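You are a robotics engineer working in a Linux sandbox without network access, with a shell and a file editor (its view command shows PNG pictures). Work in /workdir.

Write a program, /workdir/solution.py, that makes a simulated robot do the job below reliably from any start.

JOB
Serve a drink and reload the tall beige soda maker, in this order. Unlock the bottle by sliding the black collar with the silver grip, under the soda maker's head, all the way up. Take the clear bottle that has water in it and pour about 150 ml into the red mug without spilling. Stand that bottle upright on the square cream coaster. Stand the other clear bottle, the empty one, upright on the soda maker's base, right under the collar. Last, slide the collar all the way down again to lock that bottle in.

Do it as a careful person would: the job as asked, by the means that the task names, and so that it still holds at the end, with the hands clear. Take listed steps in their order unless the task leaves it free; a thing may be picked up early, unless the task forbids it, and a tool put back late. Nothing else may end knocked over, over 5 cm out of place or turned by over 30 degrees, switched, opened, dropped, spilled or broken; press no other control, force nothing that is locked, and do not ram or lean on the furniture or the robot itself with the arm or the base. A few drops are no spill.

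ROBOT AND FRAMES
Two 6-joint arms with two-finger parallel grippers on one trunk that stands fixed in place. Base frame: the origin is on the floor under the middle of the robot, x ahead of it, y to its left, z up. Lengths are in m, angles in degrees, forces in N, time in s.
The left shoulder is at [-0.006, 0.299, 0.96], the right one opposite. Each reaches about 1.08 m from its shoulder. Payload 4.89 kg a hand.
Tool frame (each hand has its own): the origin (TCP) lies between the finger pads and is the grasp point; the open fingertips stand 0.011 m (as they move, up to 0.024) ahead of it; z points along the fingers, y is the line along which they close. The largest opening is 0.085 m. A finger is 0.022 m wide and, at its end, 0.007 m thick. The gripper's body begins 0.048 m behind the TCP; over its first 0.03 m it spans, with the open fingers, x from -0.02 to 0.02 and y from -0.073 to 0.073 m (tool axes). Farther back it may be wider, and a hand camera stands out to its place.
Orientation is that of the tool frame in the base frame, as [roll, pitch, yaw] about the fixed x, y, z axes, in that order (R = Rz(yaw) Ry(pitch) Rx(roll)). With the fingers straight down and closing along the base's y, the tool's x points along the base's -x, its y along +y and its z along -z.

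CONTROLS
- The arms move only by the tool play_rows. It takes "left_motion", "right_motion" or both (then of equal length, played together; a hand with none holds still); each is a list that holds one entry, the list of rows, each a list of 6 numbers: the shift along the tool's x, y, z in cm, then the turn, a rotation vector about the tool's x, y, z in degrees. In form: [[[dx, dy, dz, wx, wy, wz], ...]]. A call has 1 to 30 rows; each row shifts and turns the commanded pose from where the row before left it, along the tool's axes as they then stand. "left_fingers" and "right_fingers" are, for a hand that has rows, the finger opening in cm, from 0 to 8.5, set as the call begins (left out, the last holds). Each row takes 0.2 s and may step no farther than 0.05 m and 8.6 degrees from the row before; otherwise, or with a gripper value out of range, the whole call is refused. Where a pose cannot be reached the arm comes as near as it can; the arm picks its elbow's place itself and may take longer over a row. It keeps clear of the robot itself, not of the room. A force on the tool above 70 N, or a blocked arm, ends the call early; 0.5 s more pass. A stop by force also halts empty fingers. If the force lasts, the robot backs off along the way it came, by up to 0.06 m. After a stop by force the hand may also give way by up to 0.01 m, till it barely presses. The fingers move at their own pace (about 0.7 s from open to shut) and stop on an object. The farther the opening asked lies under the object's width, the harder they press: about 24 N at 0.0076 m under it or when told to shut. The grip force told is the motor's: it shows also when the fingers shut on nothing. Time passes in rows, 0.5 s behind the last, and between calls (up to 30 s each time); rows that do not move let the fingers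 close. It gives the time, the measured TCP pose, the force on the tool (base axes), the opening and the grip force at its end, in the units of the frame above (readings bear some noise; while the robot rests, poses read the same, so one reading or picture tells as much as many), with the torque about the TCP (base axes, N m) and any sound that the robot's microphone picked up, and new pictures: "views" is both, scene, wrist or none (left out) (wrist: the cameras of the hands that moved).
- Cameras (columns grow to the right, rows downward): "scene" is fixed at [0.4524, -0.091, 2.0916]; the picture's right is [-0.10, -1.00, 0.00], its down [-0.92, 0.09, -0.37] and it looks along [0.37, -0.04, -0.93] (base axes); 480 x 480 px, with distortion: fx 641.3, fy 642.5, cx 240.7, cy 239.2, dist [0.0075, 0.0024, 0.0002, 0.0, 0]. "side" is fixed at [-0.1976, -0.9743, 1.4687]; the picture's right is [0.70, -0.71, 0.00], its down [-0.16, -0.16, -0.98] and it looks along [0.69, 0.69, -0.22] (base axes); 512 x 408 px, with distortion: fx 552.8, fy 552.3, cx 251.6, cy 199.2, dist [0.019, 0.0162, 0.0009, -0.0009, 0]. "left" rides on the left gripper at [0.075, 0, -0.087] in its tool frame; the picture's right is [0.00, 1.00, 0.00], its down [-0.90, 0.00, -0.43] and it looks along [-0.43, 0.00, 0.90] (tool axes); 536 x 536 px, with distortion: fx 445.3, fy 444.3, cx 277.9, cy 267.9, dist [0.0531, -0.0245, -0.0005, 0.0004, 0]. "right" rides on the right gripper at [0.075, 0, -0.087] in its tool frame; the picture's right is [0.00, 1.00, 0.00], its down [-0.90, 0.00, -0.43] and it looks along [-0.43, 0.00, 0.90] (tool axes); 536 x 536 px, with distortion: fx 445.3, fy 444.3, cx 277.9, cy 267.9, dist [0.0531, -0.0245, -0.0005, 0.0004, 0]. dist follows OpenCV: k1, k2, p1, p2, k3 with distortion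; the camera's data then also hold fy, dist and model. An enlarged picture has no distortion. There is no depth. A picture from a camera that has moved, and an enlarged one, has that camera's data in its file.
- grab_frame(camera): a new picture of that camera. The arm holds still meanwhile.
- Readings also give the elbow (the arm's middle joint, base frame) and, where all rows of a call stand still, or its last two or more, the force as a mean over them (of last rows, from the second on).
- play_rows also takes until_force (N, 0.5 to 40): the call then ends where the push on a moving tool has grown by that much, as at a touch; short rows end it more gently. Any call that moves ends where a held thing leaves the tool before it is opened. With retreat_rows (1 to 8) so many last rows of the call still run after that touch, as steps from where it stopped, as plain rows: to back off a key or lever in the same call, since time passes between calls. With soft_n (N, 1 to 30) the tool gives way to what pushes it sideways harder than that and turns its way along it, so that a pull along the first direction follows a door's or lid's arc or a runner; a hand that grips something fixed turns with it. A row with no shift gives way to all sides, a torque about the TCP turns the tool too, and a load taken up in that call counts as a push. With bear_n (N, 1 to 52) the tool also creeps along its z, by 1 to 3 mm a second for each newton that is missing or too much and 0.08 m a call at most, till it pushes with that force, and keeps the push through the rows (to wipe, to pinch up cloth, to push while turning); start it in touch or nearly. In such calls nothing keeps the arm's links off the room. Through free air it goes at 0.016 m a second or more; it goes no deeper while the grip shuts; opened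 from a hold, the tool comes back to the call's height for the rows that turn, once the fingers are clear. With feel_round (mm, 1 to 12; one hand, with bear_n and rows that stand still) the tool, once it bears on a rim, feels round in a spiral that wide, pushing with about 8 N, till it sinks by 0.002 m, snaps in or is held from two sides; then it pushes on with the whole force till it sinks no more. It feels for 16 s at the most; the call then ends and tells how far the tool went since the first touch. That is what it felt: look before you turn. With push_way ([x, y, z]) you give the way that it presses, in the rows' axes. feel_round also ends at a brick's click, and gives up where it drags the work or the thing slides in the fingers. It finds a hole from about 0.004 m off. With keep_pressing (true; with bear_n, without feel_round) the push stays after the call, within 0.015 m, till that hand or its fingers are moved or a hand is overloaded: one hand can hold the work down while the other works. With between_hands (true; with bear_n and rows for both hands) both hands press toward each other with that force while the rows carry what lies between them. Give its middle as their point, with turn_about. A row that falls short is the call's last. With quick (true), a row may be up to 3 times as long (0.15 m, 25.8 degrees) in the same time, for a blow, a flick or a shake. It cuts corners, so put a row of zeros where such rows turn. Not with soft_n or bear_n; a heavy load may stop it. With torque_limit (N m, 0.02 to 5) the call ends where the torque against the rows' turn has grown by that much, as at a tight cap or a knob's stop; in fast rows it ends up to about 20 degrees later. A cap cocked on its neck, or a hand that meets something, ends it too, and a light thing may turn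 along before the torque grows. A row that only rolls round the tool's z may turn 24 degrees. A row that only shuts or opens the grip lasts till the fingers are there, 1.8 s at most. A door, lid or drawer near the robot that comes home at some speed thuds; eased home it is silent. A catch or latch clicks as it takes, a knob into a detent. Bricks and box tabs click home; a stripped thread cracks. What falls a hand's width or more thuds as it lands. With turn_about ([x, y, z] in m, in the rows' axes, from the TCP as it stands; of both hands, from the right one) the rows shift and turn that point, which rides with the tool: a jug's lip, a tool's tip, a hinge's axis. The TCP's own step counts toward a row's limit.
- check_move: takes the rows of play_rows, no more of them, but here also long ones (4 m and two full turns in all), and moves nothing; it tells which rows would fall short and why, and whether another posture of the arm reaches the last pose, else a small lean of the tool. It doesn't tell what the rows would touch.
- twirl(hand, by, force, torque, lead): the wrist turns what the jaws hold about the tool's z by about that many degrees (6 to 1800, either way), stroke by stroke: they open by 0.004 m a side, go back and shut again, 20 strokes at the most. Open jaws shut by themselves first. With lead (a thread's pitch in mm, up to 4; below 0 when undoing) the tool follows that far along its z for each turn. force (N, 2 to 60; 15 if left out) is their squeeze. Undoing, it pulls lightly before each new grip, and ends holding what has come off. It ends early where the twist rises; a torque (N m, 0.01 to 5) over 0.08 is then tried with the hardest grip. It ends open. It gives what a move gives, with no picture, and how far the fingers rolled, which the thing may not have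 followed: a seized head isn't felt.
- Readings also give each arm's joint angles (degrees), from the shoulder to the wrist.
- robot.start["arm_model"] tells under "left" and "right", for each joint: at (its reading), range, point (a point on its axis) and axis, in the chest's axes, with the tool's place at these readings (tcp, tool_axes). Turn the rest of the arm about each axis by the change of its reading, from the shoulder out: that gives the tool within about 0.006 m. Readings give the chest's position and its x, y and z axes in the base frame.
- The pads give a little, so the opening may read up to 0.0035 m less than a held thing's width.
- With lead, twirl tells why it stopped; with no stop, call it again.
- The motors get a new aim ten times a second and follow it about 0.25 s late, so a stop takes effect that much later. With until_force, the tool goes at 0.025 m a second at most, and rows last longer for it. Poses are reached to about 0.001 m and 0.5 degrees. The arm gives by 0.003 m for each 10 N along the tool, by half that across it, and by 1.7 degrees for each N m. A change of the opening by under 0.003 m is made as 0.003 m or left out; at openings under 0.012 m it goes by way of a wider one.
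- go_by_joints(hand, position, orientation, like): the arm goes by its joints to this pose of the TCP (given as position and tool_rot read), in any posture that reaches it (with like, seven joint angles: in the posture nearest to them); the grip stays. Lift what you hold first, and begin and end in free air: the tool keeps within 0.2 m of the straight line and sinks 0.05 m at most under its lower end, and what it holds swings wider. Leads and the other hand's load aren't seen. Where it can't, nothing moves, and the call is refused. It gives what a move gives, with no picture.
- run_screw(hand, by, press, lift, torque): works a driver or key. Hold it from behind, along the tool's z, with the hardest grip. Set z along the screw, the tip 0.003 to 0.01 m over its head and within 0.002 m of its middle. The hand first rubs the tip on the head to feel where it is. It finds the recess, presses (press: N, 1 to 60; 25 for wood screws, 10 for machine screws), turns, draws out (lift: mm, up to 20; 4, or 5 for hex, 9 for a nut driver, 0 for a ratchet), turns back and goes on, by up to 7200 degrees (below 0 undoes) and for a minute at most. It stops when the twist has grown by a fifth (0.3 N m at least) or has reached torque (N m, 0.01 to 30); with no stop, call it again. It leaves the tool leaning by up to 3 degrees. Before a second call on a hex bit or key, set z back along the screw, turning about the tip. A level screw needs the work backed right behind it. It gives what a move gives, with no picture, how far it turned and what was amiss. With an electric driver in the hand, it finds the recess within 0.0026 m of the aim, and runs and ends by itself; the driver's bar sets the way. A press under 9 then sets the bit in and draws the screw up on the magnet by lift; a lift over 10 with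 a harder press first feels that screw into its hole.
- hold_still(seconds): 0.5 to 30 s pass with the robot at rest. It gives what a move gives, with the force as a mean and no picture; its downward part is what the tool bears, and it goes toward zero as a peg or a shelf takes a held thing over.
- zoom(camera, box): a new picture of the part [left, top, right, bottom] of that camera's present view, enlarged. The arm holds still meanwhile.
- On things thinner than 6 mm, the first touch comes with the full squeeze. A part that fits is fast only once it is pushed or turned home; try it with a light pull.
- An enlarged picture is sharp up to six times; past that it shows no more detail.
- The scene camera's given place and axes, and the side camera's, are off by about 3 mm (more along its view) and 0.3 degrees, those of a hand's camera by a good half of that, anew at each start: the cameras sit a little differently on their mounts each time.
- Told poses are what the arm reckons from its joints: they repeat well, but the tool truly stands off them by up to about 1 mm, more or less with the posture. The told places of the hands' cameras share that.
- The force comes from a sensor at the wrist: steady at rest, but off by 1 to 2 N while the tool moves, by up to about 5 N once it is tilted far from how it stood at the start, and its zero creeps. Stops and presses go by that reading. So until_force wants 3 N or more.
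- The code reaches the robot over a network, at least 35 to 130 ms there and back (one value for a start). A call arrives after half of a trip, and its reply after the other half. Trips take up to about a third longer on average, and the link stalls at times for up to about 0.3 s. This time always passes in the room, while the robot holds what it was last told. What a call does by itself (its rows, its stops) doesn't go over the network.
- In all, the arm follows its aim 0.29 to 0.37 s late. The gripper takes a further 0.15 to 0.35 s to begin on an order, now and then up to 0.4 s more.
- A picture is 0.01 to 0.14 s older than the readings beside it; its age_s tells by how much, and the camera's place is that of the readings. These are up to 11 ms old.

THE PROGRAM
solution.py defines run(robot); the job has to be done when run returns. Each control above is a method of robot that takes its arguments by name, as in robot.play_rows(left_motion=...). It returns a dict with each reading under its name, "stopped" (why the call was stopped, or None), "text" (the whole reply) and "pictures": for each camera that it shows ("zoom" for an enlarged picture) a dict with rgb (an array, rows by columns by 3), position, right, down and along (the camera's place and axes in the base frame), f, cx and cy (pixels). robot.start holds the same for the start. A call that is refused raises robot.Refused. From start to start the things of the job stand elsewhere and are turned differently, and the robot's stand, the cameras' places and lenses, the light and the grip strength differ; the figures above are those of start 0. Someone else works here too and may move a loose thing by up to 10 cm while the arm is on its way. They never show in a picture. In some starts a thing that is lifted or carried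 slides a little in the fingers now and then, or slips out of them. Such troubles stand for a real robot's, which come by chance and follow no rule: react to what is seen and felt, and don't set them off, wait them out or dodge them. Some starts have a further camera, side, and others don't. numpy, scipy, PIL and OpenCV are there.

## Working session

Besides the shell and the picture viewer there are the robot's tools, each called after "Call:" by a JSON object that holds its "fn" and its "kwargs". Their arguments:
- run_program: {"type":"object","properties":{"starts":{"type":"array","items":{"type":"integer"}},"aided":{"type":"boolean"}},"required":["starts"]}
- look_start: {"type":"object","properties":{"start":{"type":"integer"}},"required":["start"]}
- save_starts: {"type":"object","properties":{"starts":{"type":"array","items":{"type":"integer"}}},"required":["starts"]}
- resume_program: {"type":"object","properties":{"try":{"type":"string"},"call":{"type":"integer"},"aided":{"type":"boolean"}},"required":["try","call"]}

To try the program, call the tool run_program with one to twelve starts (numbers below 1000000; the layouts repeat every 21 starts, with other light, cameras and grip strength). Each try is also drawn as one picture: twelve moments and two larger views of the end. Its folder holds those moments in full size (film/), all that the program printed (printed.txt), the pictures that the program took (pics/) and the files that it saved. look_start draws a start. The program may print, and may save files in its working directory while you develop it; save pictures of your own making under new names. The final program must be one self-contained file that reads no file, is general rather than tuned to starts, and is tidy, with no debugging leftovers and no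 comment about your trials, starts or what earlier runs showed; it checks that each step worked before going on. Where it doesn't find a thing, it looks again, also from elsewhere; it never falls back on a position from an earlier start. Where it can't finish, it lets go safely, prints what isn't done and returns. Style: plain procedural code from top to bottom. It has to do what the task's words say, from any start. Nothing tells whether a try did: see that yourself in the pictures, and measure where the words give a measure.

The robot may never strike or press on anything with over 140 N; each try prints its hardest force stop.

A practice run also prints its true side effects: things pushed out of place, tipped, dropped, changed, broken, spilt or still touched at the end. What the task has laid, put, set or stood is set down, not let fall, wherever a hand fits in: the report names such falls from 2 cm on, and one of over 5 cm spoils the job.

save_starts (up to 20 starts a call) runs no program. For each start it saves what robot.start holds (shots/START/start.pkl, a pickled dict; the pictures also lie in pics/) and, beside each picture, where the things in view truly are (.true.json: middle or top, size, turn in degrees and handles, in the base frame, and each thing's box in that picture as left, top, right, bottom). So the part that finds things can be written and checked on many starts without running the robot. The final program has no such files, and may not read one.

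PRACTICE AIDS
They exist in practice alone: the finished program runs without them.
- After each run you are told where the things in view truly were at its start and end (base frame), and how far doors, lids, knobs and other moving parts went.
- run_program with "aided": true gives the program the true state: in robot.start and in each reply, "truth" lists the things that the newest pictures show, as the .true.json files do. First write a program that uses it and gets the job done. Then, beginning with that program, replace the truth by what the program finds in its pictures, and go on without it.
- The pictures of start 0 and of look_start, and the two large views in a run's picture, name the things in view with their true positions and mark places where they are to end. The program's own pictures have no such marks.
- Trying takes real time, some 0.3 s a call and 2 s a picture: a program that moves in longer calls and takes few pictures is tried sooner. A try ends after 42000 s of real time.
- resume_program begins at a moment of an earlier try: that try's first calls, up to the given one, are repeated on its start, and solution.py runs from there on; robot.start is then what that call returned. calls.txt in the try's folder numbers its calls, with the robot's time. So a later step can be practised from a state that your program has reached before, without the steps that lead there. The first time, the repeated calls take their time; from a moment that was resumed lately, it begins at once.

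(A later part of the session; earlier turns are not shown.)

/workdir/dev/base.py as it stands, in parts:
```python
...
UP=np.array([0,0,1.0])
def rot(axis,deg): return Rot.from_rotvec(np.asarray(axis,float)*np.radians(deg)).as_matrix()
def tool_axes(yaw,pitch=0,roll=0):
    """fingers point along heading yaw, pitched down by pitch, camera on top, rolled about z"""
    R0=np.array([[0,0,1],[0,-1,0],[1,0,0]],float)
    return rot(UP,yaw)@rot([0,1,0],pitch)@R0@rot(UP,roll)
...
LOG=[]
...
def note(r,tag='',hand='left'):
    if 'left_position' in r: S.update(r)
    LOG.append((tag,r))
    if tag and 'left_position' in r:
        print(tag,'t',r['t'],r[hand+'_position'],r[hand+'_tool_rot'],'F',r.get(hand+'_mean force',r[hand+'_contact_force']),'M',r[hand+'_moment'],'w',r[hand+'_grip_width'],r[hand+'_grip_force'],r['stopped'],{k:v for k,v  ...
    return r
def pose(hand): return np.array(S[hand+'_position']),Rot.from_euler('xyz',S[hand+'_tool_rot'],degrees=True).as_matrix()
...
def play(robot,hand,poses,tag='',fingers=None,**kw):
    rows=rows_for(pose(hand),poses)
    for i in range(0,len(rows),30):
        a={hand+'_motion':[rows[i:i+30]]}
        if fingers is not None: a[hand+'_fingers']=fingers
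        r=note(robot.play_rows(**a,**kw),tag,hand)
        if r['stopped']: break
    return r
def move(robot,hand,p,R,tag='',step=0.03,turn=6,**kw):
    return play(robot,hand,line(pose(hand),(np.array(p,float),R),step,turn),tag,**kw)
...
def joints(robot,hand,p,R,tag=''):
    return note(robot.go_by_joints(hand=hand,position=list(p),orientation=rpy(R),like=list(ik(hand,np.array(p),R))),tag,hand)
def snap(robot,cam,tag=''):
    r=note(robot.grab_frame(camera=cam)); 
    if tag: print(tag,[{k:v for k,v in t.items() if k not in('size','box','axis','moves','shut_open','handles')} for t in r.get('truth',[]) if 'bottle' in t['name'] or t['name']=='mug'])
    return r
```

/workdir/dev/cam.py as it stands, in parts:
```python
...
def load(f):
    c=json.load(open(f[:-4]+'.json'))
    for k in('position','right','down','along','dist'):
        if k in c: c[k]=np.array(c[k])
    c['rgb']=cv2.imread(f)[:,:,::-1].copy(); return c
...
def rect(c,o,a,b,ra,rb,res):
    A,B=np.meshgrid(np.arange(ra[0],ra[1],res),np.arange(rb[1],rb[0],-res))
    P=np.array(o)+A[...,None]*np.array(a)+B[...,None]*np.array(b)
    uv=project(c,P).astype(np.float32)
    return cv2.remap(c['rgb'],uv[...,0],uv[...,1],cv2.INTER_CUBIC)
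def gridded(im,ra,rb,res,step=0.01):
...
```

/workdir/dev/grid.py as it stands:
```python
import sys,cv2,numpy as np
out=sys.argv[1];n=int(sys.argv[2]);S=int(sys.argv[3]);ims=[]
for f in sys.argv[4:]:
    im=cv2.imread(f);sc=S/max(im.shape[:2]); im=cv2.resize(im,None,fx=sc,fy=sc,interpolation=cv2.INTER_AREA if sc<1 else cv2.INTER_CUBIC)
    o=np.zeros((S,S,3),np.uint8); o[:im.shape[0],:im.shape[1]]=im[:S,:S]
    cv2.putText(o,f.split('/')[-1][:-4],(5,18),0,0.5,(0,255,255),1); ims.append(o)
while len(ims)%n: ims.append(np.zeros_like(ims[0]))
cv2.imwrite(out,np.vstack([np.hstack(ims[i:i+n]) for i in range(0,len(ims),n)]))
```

View /workdir/dev/g.png

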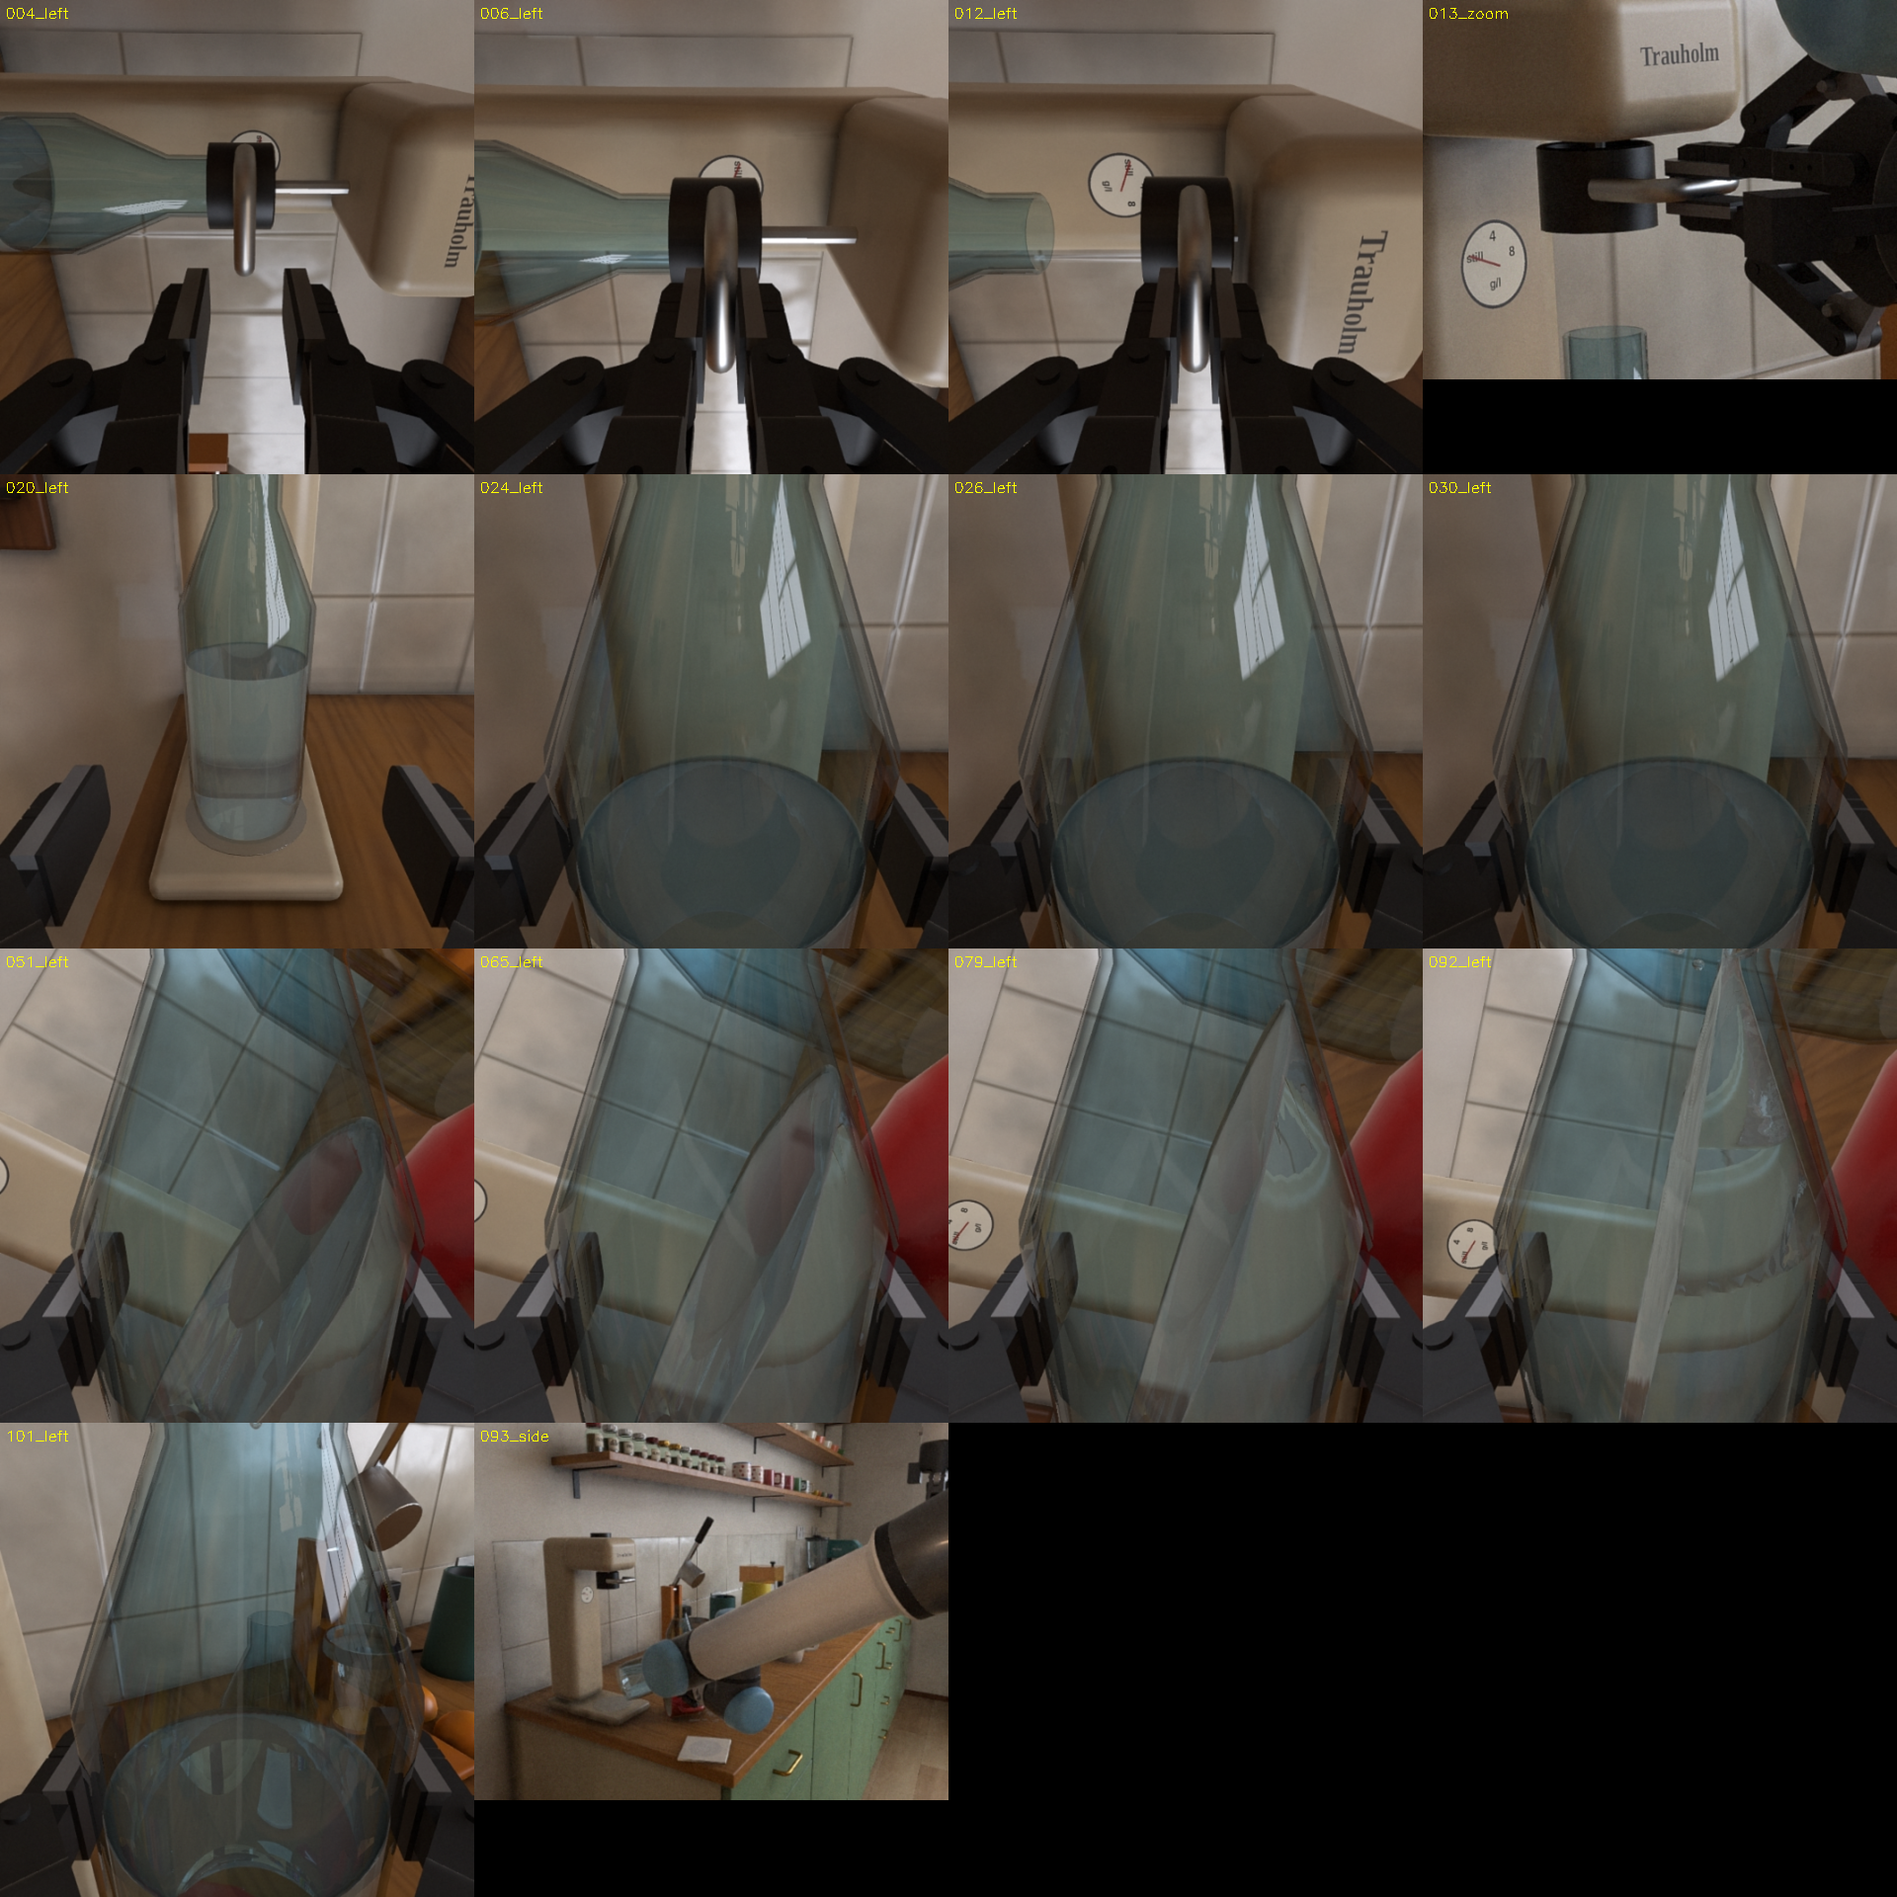

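```bash
cd /workdir; cat dev/base.py > solution.py; cat >> solution.py <<'E'
def run(robot):
    note(robot.start)
    mug=np.array([0.764,-0.028,0.942]);h='left'
    R0=tool_axes(-10)
    def at(tilt):
        R=R0@rot(UP,tilt); lip=np.array([0.103,0.017,0])
        s=np.clip(tilt/70,0,1)
        back=0.01+0.06*(1-s); z=1.025+0.13*(1-s)
        return np.array([mug[0],mug[1],z])-back*R0[:,1]-R@lip,R
    def tilt(a,b,rate):
        n=int(max(1,np.ceil(abs(b-a)/rate))); play(robot,h,[at(t) for t in np.linspace(a,b,n+1)[1:]])
    def w(tag,s=2):
        r=note(robot.hold_still(seconds=s)); R=pose(h)[1]
        print(tag,r['t'],r['left_mean force'],r['left_moment'],'tilt %.2f'%np.degrees(np.arccos(R[2,0])),r['left_position'])
    move(robot,h,*at(0),'over',step=0.02)
    joints(robot,'right',[0.55,-0.12,1.12],tool_axes(25,0),'right')
    w('up');snap(robot,'left','up');snap(robot,'right')
    for i in range(2):
        tilt(0,70,3);w('70');w('70')
        for k in range(2):
            tilt(70,75,1);w('75');tilt(75,70,1);w('70')
        tilt(70,0,3);w('up')
    tilt(0,70,3);w('70')
    for a in (79,81,83,85):
        tilt(70,a,1.5)
        for k in range(6): 
            w('  %d'%a,0.5)
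            if k==0: snap(robot,'right','pour')
        snap(robot,'left')
        w('  %d'%a);w('  %d'%a)
        tilt(a,70,1.5);w('70')
        tilt(70,0,3);w('up');snap(robot,'left');snap(robot,'right');tilt(0,70,3);w('70')
    tilt(70,0,3)
    snap(robot,'scene')
    pickle.dump(LOG,open('log.pkl','wb'))
E
```

```text
(no output)
```

Call:
{"fn": "resume_program", "kwargs": {"try": "runs/004_start6", "call": 26, "aided": true}}

```text
start 6: the program ran to its end; ended at 299 s after 111 calls; force stops 0; side effects: spilled 5 ml or g; soda bottle is still touched; something was spilt; picture: runs/005_start6/film.png
truly, at the start (base frame, m): bottle collar middle [0.968, 0.097, 1.159], slid to 0.046 (shut 0.0, open 0.046); soda bottle middle [0.985, 0.097, 1.031], turned 0.0 degrees; mug middle [0.764, -0.028, 0.942], turned -150.0 degrees; transfer coaster middle [0.703, 0.142, 0.902], turned 111.0 degrees; soda bottle middle [0.93, -0.114, 1.011], turned 86.0 degrees; soda maker seat top [0.985, 0.097, 0.921], turned -90.0 degrees
truly, at the end (base frame, m): bottle collar middle [0.963, 0.097, 1.205], slid to 0.0 (shut 0.0, open 0.046); soda bottle middle [0.776, 0.058, 1.043], turned -10.0 degrees; mug middle [0.764, -0.029, 0.942], turned -150.0 degrees; transfer coaster middle [0.703, 0.146, 0.902], turned 112.0 degrees; soda bottle middle [0.93, -0.114, 1.011], turned 86.0 degrees; soda maker seat top [0.98, 0.097, 0.921], turned -90.0 degrees; soda maker middle [1.025, 0.097, 1.1], turned -90.0 degrees; soda maker gas key middle [0.995, 0.097, 1.304], slid to -0.0 (shut 0.0, open 0.008); baking counter first fourth drawer middle [0.845, -0.075, 0.736], slid to 0.0 (shut 0.0, open 0.432); glass middle [1.005, -0.3, 0.958],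 turned 0.0 degrees; citrus press middle [1.005, -0.3, 1.022], turned -90.0 degrees
truly, parts that move: bottle collar slides from 0 (shut) to 46 (open) mm: 46 at the start, -0 to 46 on the way, 0 at the end; soda maker gas key slides from 0 (shut) to 8 (open) mm: -0 at the start, -0 to -0 on the way, -0 at the end; citrus press lever turns from 0 (shut) to 60 (open) degrees: -0 at the start, -0 to -0 on the way, -0 at the end; baking counter first fourth drawer slides from 0 (shut) to 432 (open) mm: 0 at the start, 0 to 0 on the way, 0 at the end
'tilt': 83, 'foot_top_z': [0.977, 1.08]}, {'name': 'mug', 'centre': [0.764, -0.029, 0.942], 'yaw': -150.0, 'tilt': 0, 'foot_top_z': [0.9, 0.985]}, {'name': 'soda bottle', 'centre': [0.93, -0.114, 1.011], 'yaw': 86.0, 'tilt': 0, 'foot_top_z': [0.9, 1.123]}]
  83 223.1 [0.47, 0.38, -6.05] [-0.18, -0.02, -0.08] tilt 83.10 [0.784, 0.0839, 1.0298]
  83 224.2 [0.47, 0.38, -5.96] [-0.17, -0.03, -0.08] tilt 83.10 [0.784, 0.0839, 1.0298]
  83 225.4 [0.45, 0.33, -5.97] [-0.18, -0.04, -0.03] tilt 83.10 [0.784, 0.0839, 1.0298]
  83 226.5 [0.43, 0.32, -5.88] [-0.17, -0.07, -0.06] tilt 83.10 [0.784, 0.0839, 1.0298]
  83 227.7 [0.44, 0.33, -5.88] [-0.18, -0.02, -0.07] tilt 83.10 [0.784, 0.0839, 1.0299]
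  83 230.5 [0.46, 0.33, -5.86] [-0.17, -0.06, -0.08] tilt 83.10 [0.784, 0.0839, 1.0299]
  83 233.1 [0.45, 0.34, -5.84] [-0.17, -0.05, -0.07] tilt 83.10 [0.784, 0.0839, 1.0299]
70 238.4 [0.73, 0.19, -5.39] [-0.21, 0.02, -0.08] tilt 70.00 [0.7833, 0.0833, 1.0052]
up 246.6 [0.76, 0.46, -5.77] [0.01, -0.07, -0.1] tilt 0.00 [0.779, 0.0576, 1.0528]
70 255.2 [0.81, 0.65, -5.51] [-0.19, 0.02, -0.14] tilt 69.60 [0.7836, 0.0834, 1.0059]
  85 259.1 [0.85, 0.61, -5.6] [-0.18, -0.08, -0.19] tilt 85.20 [0.7836, 0.0833, 1.0328]
pour [{'name': 'bottle collar', 'centre': [0.963, 0.097, 1.205], 'now': 0.0}, {'name': 'soda bottle', 'centre': [0.782, 0.092, 1.032], 'yaw': -10.0, 'tilt': 85, 'foot_top_z': [0.985, 1.079]}, {'name': 'mug', 'centre': [0.764, -0.029, 0.942], 'yaw': -150.0, 'tilt': 0, 'foot_top_z': [0.9, 0.985]}, {'name': 'soda bottle', 'centre': [0.93, -0.114, 1.011], 'yaw': 86.0, 'tilt': 0, 'foot_top_z': [0.9, 1.123]}]
  85 260.5 [0.87, 0.62, -5.48] [-0.17, -0.07, -0.19] tilt 85.20 [0.7836, 0.0833, 1.0328]
  85 261.6 [0.91, 0.63, -5.41] [-0.16, -0.05, -0.11] tilt 85.20 [0.7836, 0.0833, 1.0328]
  85 262.8 [0.9, 0.6, -5.37] [-0.17, -0.05, -0.23] tilt 85.20 [0.7836, 0.0833, 1.0328]
  85 263.9 [0.91, 0.64, -5.32] [-0.16, -0.05, -0.15] tilt 85.20 [0.7836, 0.0833, 1.0328]
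  85 265.0 [0.92, 0.58, -5.31] [-0.16, -0.03, -0.16] tilt 85.20 [0.7836, 0.0833, 1.0329]
  85 267.8 [0.92, 0.55, -5.27] [-0.16, -0.05, -0.14] tilt 85.20 [0.7836, 0.0833, 1.0329]
  85 270.4 [0.95, 0.55, -5.24] [-0.16, -0.08, -0.15] tilt 85.20 [0.7836, 0.0833, 1.0329]
70 275.9 [0.89, 0.51, -4.79] [-0.19, -0.01, -0.12] tilt 69.90 [0.7837, 0.0835, 1.006]
up 284.5 [0.88, 0.45, -5.29] [0.02, -0.09, -0.11] tilt 0.10 [0.7791, 0.0572, 1.0524]
70 293.0 [0.71, 0.5, -4.86] [-0.21, 0.02, -0.12] tilt 70.00 [0.7833, 0.0829, 1.0059]
```

```bash
cd /workdir; grep -v "^pour\|^up \[" runs/005_start6/printed.txt | cut -c1-130 | head -52;  P=runs/005_start6/pics; python3 dev/grid.py dev/g.png 5 400 $(ls $P/*_right.png $P/*_left.png | grep -v /000_ | tail -20)
```

```text
over t 55.6 [0.7789, 0.0577, 1.0524] [115.4, -90.0, 54.7] F [1.2, 2.1, -5.9] M [0.12, -0.02, -0.17] w 0.0759 35.7 None {}
solution.py:97: UserWarning: Gimbal lock detected. Setting third angle to zero since it is not possible to uniquely determine all 
  joints(robot,'right',[0.55,-0.12,1.12],tool_axes(25,0),'right')
right t 59.9 [0.5502, -0.1198, 1.12] [-145.3, -89.9, -9.7] F [-1.8, 1.0, 0.3] M [0.06, 0.07, -0.28] w 0.0851 0.0 None {}
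up 62.5 [0.76, 1.08, -6.8] [0.07, -0.09, -0.09] tilt 0.00 [0.7787, 0.0575, 1.0522]
70 71.1 [0.93, 0.62, -6.1] [-0.23, 0.11, -0.12] tilt 70.30 [0.784, 0.0831, 1.0058]
70 73.7 [0.94, 0.63, -6.1] [-0.24, 0.04, -0.2] tilt 70.30 [0.784, 0.083, 1.0058]
75 78.2 [0.61, 0.45, -6.35] [-0.21, 0.01, -0.14] tilt 74.80 [0.784, 0.0842, 1.0149]
70 82.6 [0.72, 0.49, -6.18] [-0.23, 0.04, -0.08] tilt 70.00 [0.7833, 0.083, 1.0057]
75 87.1 [0.52, 0.31, -6.69] [-0.21, -0.03, -0.08] tilt 75.20 [0.784, 0.084, 1.0143]
70 91.5 [0.65, 0.34, -5.94] [-0.24, 0.03, -0.07] tilt 69.90 [0.7832, 0.0824, 1.0062]
up 99.8 [0.48, 0.19, -6.27] [0.04, -0.03, -0.1] tilt 0.00 [0.7796, 0.0581, 1.0522]
70 108.0 [0.67, 0.64, -6.27] [-0.21, 0.07, -0.15] tilt 69.90 [0.7833, 0.0832, 1.0058]
70 110.7 [0.72, 0.61, -6.26] [-0.23, 0.08, -0.15] tilt 69.90 [0.7833, 0.0832, 1.0058]
75 115.2 [0.58, 0.3, -6.51] [-0.22, -0.02, -0.1] tilt 74.90 [0.7834, 0.084, 1.0147]
70 119.6 [1.0, 0.22, -5.89] [-0.22, 0.08, -0.1] tilt 70.30 [0.7836, 0.0833, 1.0056]
75 124.1 [0.68, 0.26, -6.67] [-0.22, -0.05, -0.04] tilt 74.80 [0.7832, 0.0843, 1.0155]
70 128.5 [0.7, 0.35, -6.39] [-0.25, -0.05, -0.1] tilt 70.20 [0.7842, 0.0829, 1.0055]
up 136.8 [0.85, 0.48, -6.91] [0.02, -0.16, -0.12] tilt 0.10 [0.7796, 0.0575, 1.0522]
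70 145.0 [0.83, 0.74, -6.05] [-0.24, 0.01, -0.19] tilt 69.90 [0.7835, 0.083, 1.0058]
  79 148.2 [0.81, 0.39, -6.71] [-0.22, -0.06, -0.07] tilt 79.10 [0.7835, 0.0842, 1.022]
  79 149.5 [0.83, 0.36, -6.68] [-0.2, -0.02, -0.11] tilt 79.10 [0.7835, 0.0842, 1.022]
  79 150.6 [0.82, 0.4, -6.69] [-0.21, -0.03, -0.06] tilt 79.10 [0.7835, 0.0842, 1.022]
  79 151.8 [0.8, 0.39, -6.75] [-0.21, -0.09, -0.11] tilt 79.10 [0.7835, 0.0842, 1.022]
  79 152.9 [0.8, 0.43, -6.73] [-0.21, -0.07, -0.09] tilt 79.10 [0.7835, 0.0842, 1.022]
  79 154.1 [0.8, 0.41, -6.75] [-0.23, -0.06, -0.08] tilt 79.10 [0.7835, 0.0842, 1.022]
  79 156.9 [0.81, 0.43, -6.72] [-0.2, 0.02, -0.08] tilt 79.10 [0.7835, 0.0842, 1.022]
  79 159.5 [0.8, 0.42, -6.75] [-0.22, -0.06, -0.11] tilt 79.10 [0.7835, 0.0842, 1.022]
70 164.4 [0.81, 0.41, -5.94] [-0.25, 0.06, -0.13] tilt 70.10 [0.7837, 0.083, 1.006]
up 172.6 [1.05, 0.55, -6.33] [0.01, -0.03, -0.13] tilt 0.20 [0.779, 0.058, 1.0529]
70 181.2 [0.87, 0.68, -6.3] [-0.24, 0.02, -0.14] tilt 69.50 [0.7831, 0.0825, 1.0057]
  81 184.7 [0.67, 0.47, -6.56] [-0.2, -0.05, -0.12] tilt 81.30 [0.7843, 0.0845, 1.0253]
  81 186.0 [0.68, 0.46, -6.54] [-0.2, -0.03, -0.09] tilt 81.30 [0.7843, 0.0845, 1.0254]
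  81 187.2 [0.67, 0.49, -6.48] [-0.2, 0.0, -0.1] tilt 81.30 [0.7843, 0.0845, 1.0254]
  81 188.3 [0.67, 0.47, -6.39] [-0.2, -0.02, -0.06] tilt 81.30 [0.7843, 0.0845, 1.0254]
  81 189.4 [0.69, 0.5, -6.38] [-0.19, 0.03, -0.1] tilt 81.30 [0.7843, 0.0845, 1.0254]
  81 190.6 [0.64, 0.48, -6.33] [-0.19, -0.02, -0.13] tilt 81.30 [0.7843, 0.0845, 1.0254]
  81 193.4 [0.65, 0.48, -6.28] [-0.19, -0.02, -0.08] tilt 81.30 [0.7843, 0.0845, 1.0254]
  81 196.1 [0.63, 0.47, -6.25] [-0.2, 0.01, -0.07] tilt 81.30 [0.7843, 0.0845, 1.0254]
70 201.2 [0.83, 0.69, -5.95] [-0.24, 0.01, -0.15] tilt 70.00 [0.7834, 0.0834, 1.0057]
up 209.5 [0.86, 0.39, -6.13] [0.03, -0.07, -0.12] tilt 0.20 [0.7792, 0.0582, 1.0522]
70 218.1 [0.81, 0.78, -5.78] [-0.2, 0.03, -0.15] tilt 69.70 [0.7834, 0.0825, 1.0061]
  83 221.8 [0.47, 0.36, -6.12] [-0.18, 0.0, -0.08] tilt 83.10 [0.784, 0.0839, 1.0298]
  83 223.1 [0.47, 0.38, -6.05] [-0.18, -0.02, -0.08] tilt 83.10 [0.784, 0.0839, 1.0298]
  83 224.2 [0.47, 0.38, -5.96] [-0.17, -0.03, -0.08] tilt 83.10 [0.784, 0.0839, 1.0298]
  83 225.4 [0.45, 0.33, -5.97] [-0.18, -0.04, -0.03] tilt 83.10 [0.784, 0.0839, 1.0298]
  83 226.5 [0.43, 0.32, -5.88] [-0.17, -0.07, -0.06] tilt 83.10 [0.784, 0.0839, 1.0298]
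  83 227.7 [0.44, 0.33, -5.88] [-0.18, -0.02, -0.07] tilt 83.10 [0.784, 0.0839, 1.0299]
  83 230.5 [0.46, 0.33, -5.86] [-0.17, -0.06, -0.08] tilt 83.10 [0.784, 0.0839, 1.0299]
  83 233.1 [0.45, 0.34, -5.84] [-0.17, -0.05, -0.07] tilt 83.10 [0.784, 0.0839, 1.0299]
70 238.4 [0.73, 0.19, -5.39] [-0.21, 0.02, -0.08] tilt 70.00 [0.7833, 0.0833, 1.0052]
up 246.6 [0.76, 0.46, -5.77] [0.01, -0.07, -0.1] tilt 0.00 [0.779, 0.0576, 1.0528]
```

View /workdir/dev/g.png

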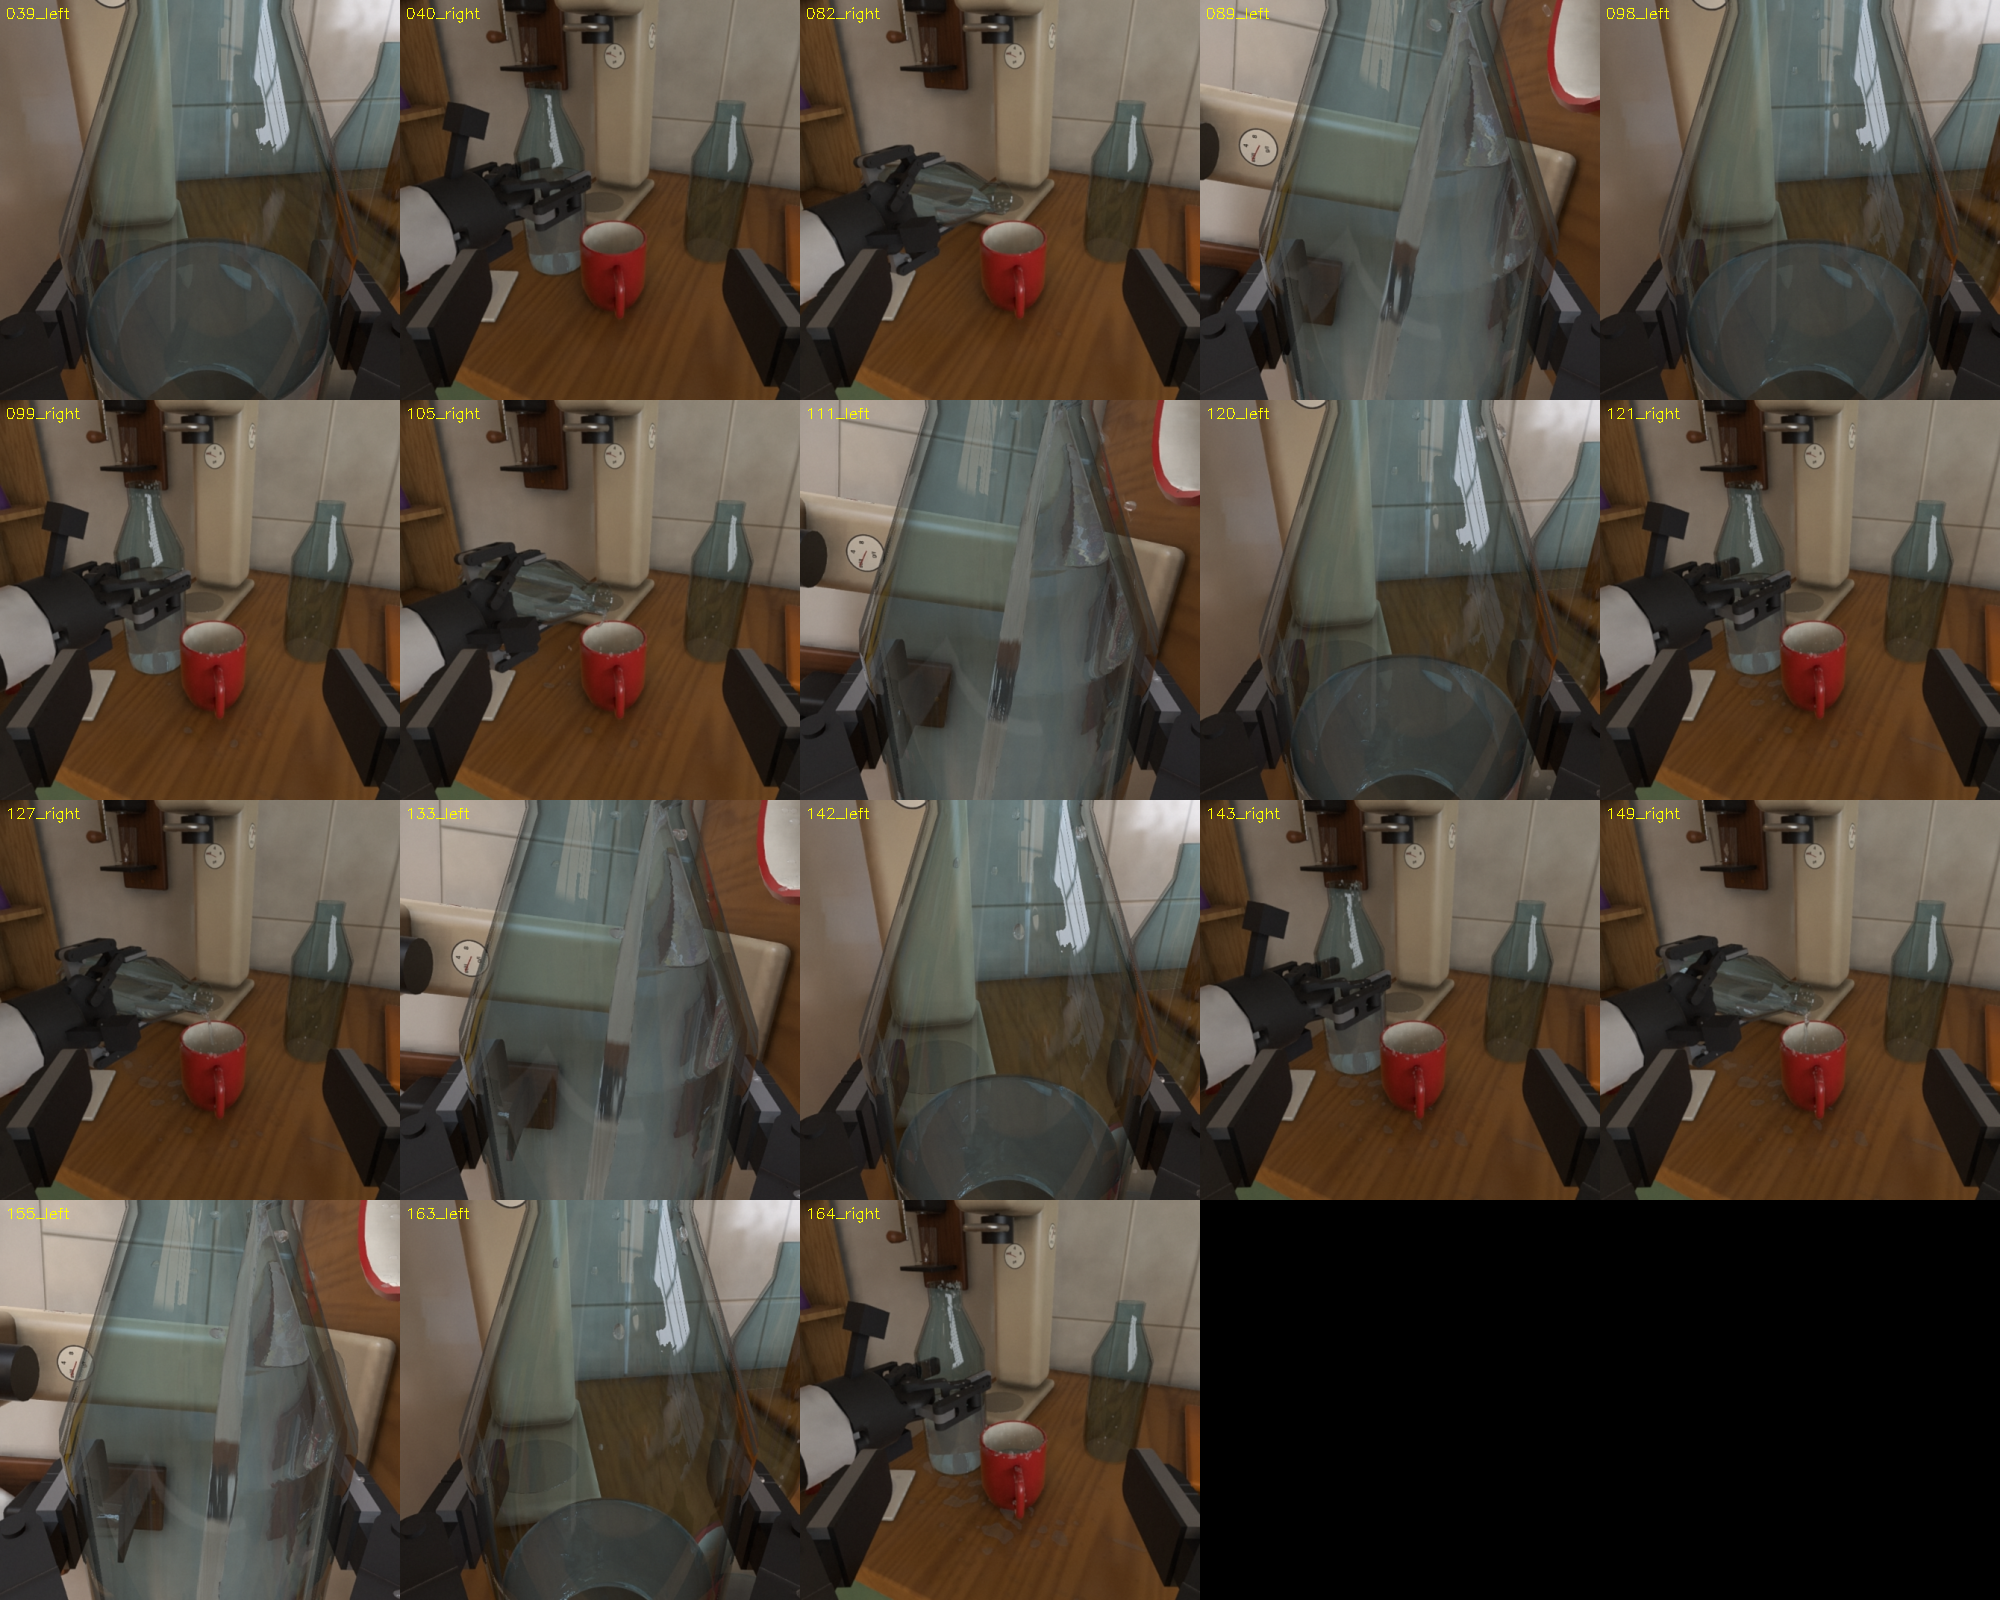

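```bash
cd /workdir; python3 - <<'E'
import cv2,numpy as np
P='runs/005_start6/pics/'
ims=[cv2.resize(cv2.imread(P+f'{n}_right.png')[200:500,150:420],None,fx=2.4,fy=2.4,interpolation=cv2.INTER_CUBIC) for n in('082','099','105','127','149','164')]
im=np.vstack([np.hstack(ims[:3]),np.hstack(ims[3:])])
cv2.imwrite('dev/g.png',(255*(im/255.)**0.7).astype(np.uint8))
E
```

```text
(no output)
```

View /workdir/dev/g.png

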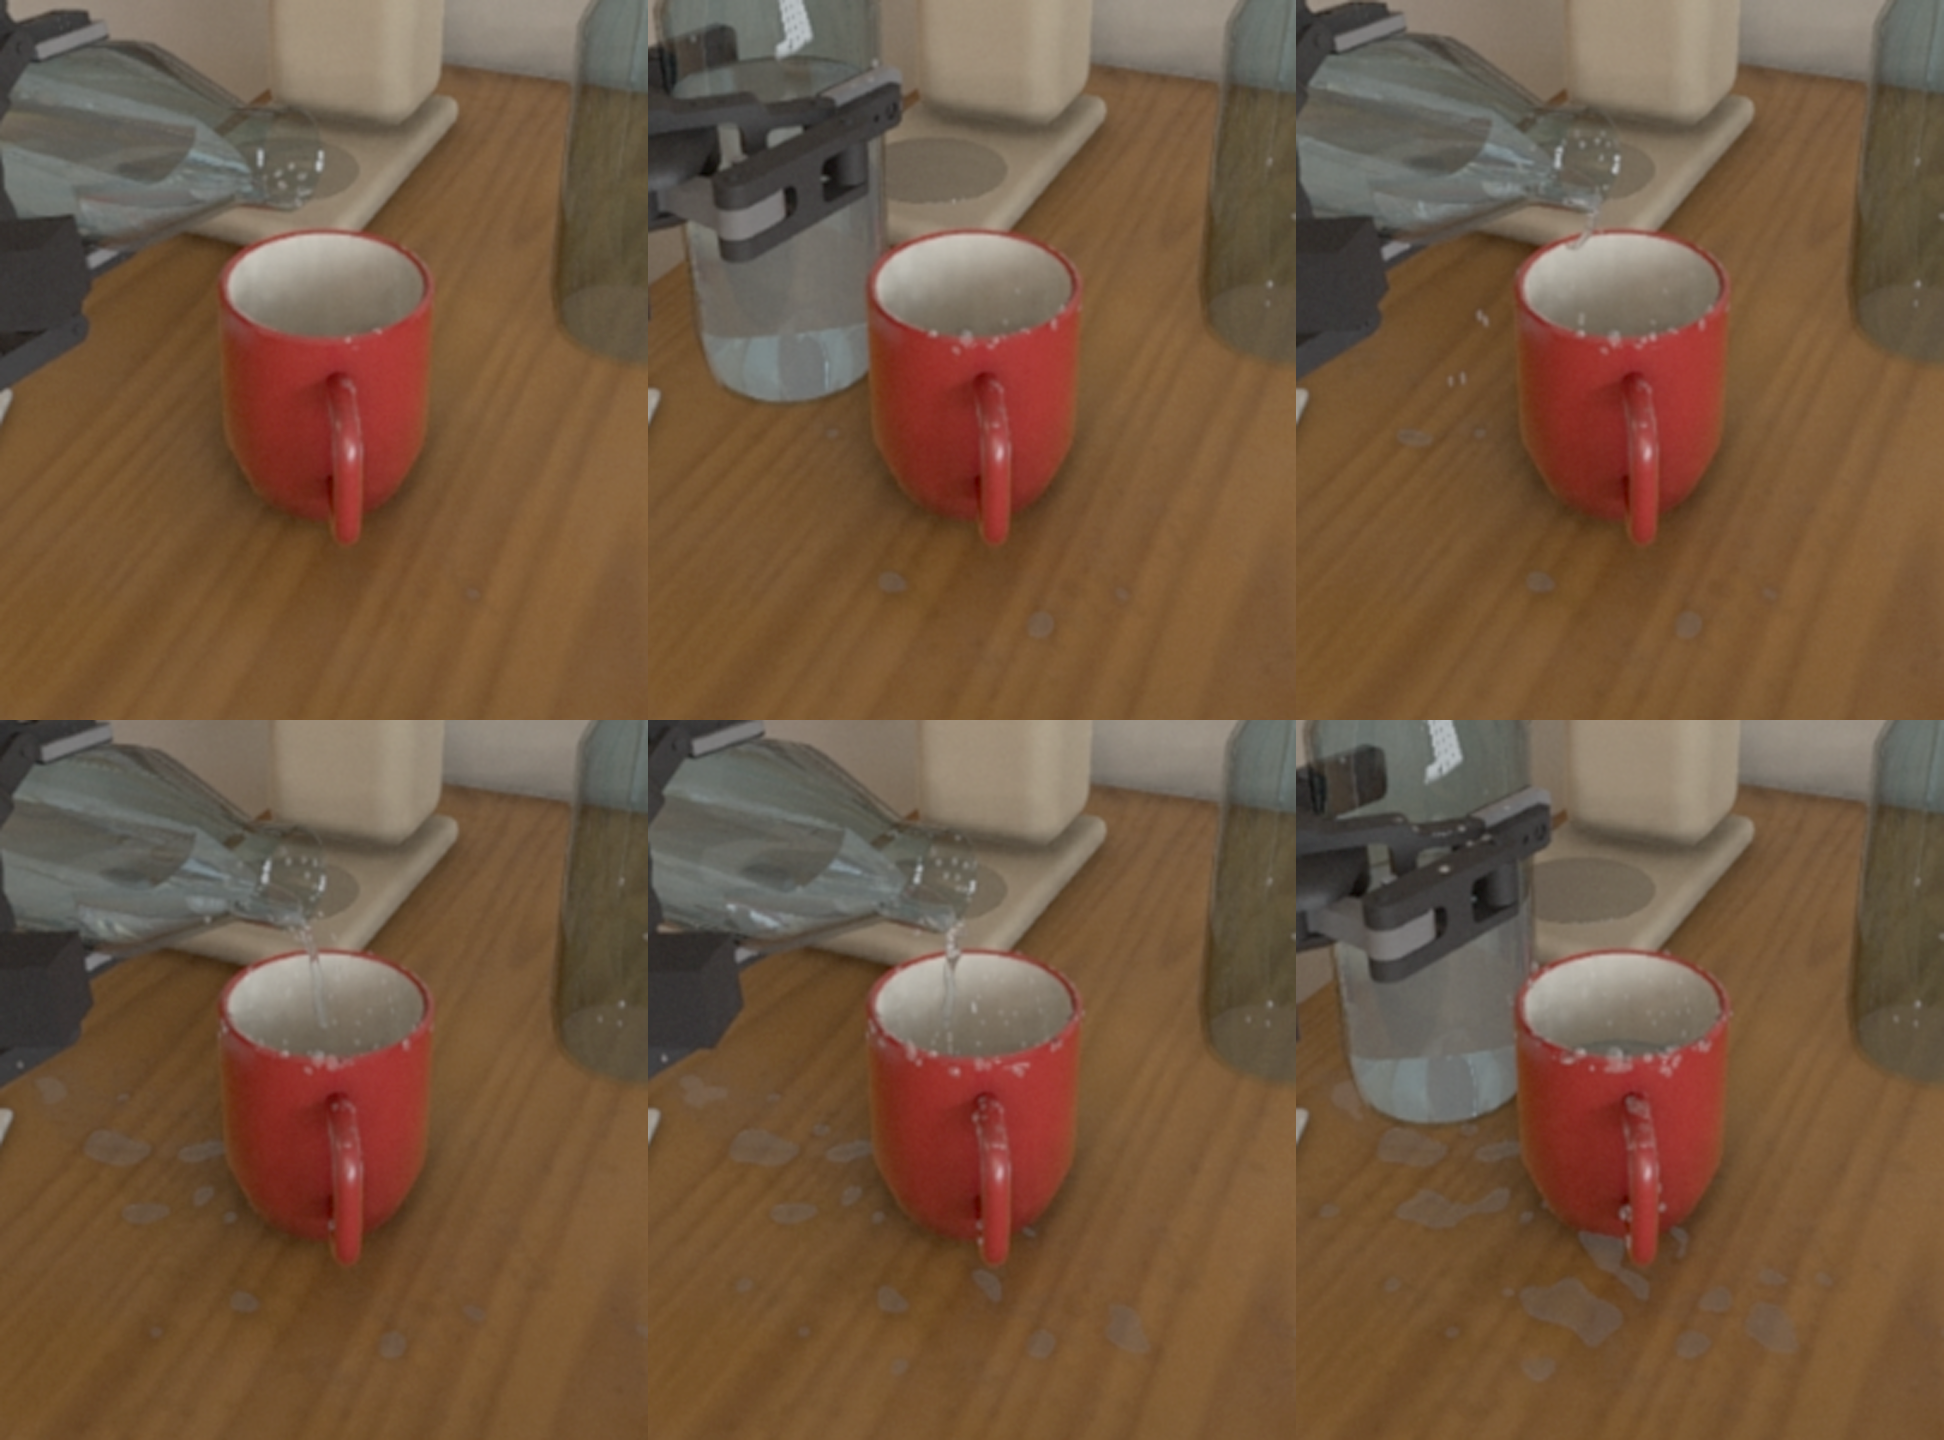

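```bash
cd /workdir; cat > dev/t1.py <<'E'
import sys; sys.path.insert(0,'dev')
from cam import *
ims=[]
ra=rb=(-.08,.08)
for f in ('runs/005_start6/pics/040_right.png','runs/003_start6/pics/004_left.png','runs/003_start6/pics/000_scene.png'):
    c=load(f)
    ims.append(gridded(rect(c,[0.764,-0.028,0.985],[0,-1,0],[1,0,0],ra,rb,0.00025),ra,rb,0.00025))
c=load('runs/005_start6/pics/040_right.png');o=np.array([0.93,-0.114,0]);d=o-c['position']; d[2]=0; d/=np.linalg.norm(d); a=np.array([d[1],-d[0],0])
ra,rb=(-.06,.06),(0.88,1.136)
ims.append(gridded(rect(c,o,a,[0,0,1],ra,rb,0.0004),ra,rb,0.0004)[:640])
cv2.imwrite('dev/g.png',np.hstack([i[:640] for i in ims]))
E
python3 dev/t1.py
cat dev/base.py > solution.py; cat >> solution.py <<'E'
def run(robot):
    note(robot.start)
    mug=np.array([0.764,-0.028,0.942]);h='left'
    R0=tool_axes(-10)
    def at(tilt):
        R=R0@rot(UP,tilt); lip=np.array([0.103,0.017,-0.003])
        back=np.interp(tilt,[0,70,78],[0.07,0.015,0.008]); z=np.interp(tilt,[0,45,70,78,85],[1.18,1.115,1.025,1.002,0.999])
        return np.array([mug[0],mug[1],z])-back*R0[:,1]-R@lip,R
    def tilt(a,b,rate):
        n=int(max(1,np.ceil(abs(b-a)/rate))); play(robot,h,[at(t) for t in np.linspace(a,b,n+1)[1:]])
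    def w(tag,s=2):
        r=note(robot.hold_still(seconds=s)); R=pose(h)[1]
        print(tag,r['t'],r['left_mean force'],r['left_moment'],'tilt %.2f'%np.degrees(np.arccos(R[2,0])),r['left_position'])
    move(robot,h,*at(0),'over',step=0.02)
    joints(robot,'right',[0.58,-0.1,1.06],tool_axes(25,0),'right')
    snap(robot,'left','up');snap(robot,'right')
    tilt(0,72,3);w('72')
    tilt(72,87,1.5)
    for k in range(4):
        snap(robot,'right');w('87',0.5)
    tilt(87,70,2);w('70')
    tilt(70,0,3);snap(robot,'left');snap(robot,'right')
    pickle.dump(LOG,open('log.pkl','wb'))
E
```

```text
(no output)
```

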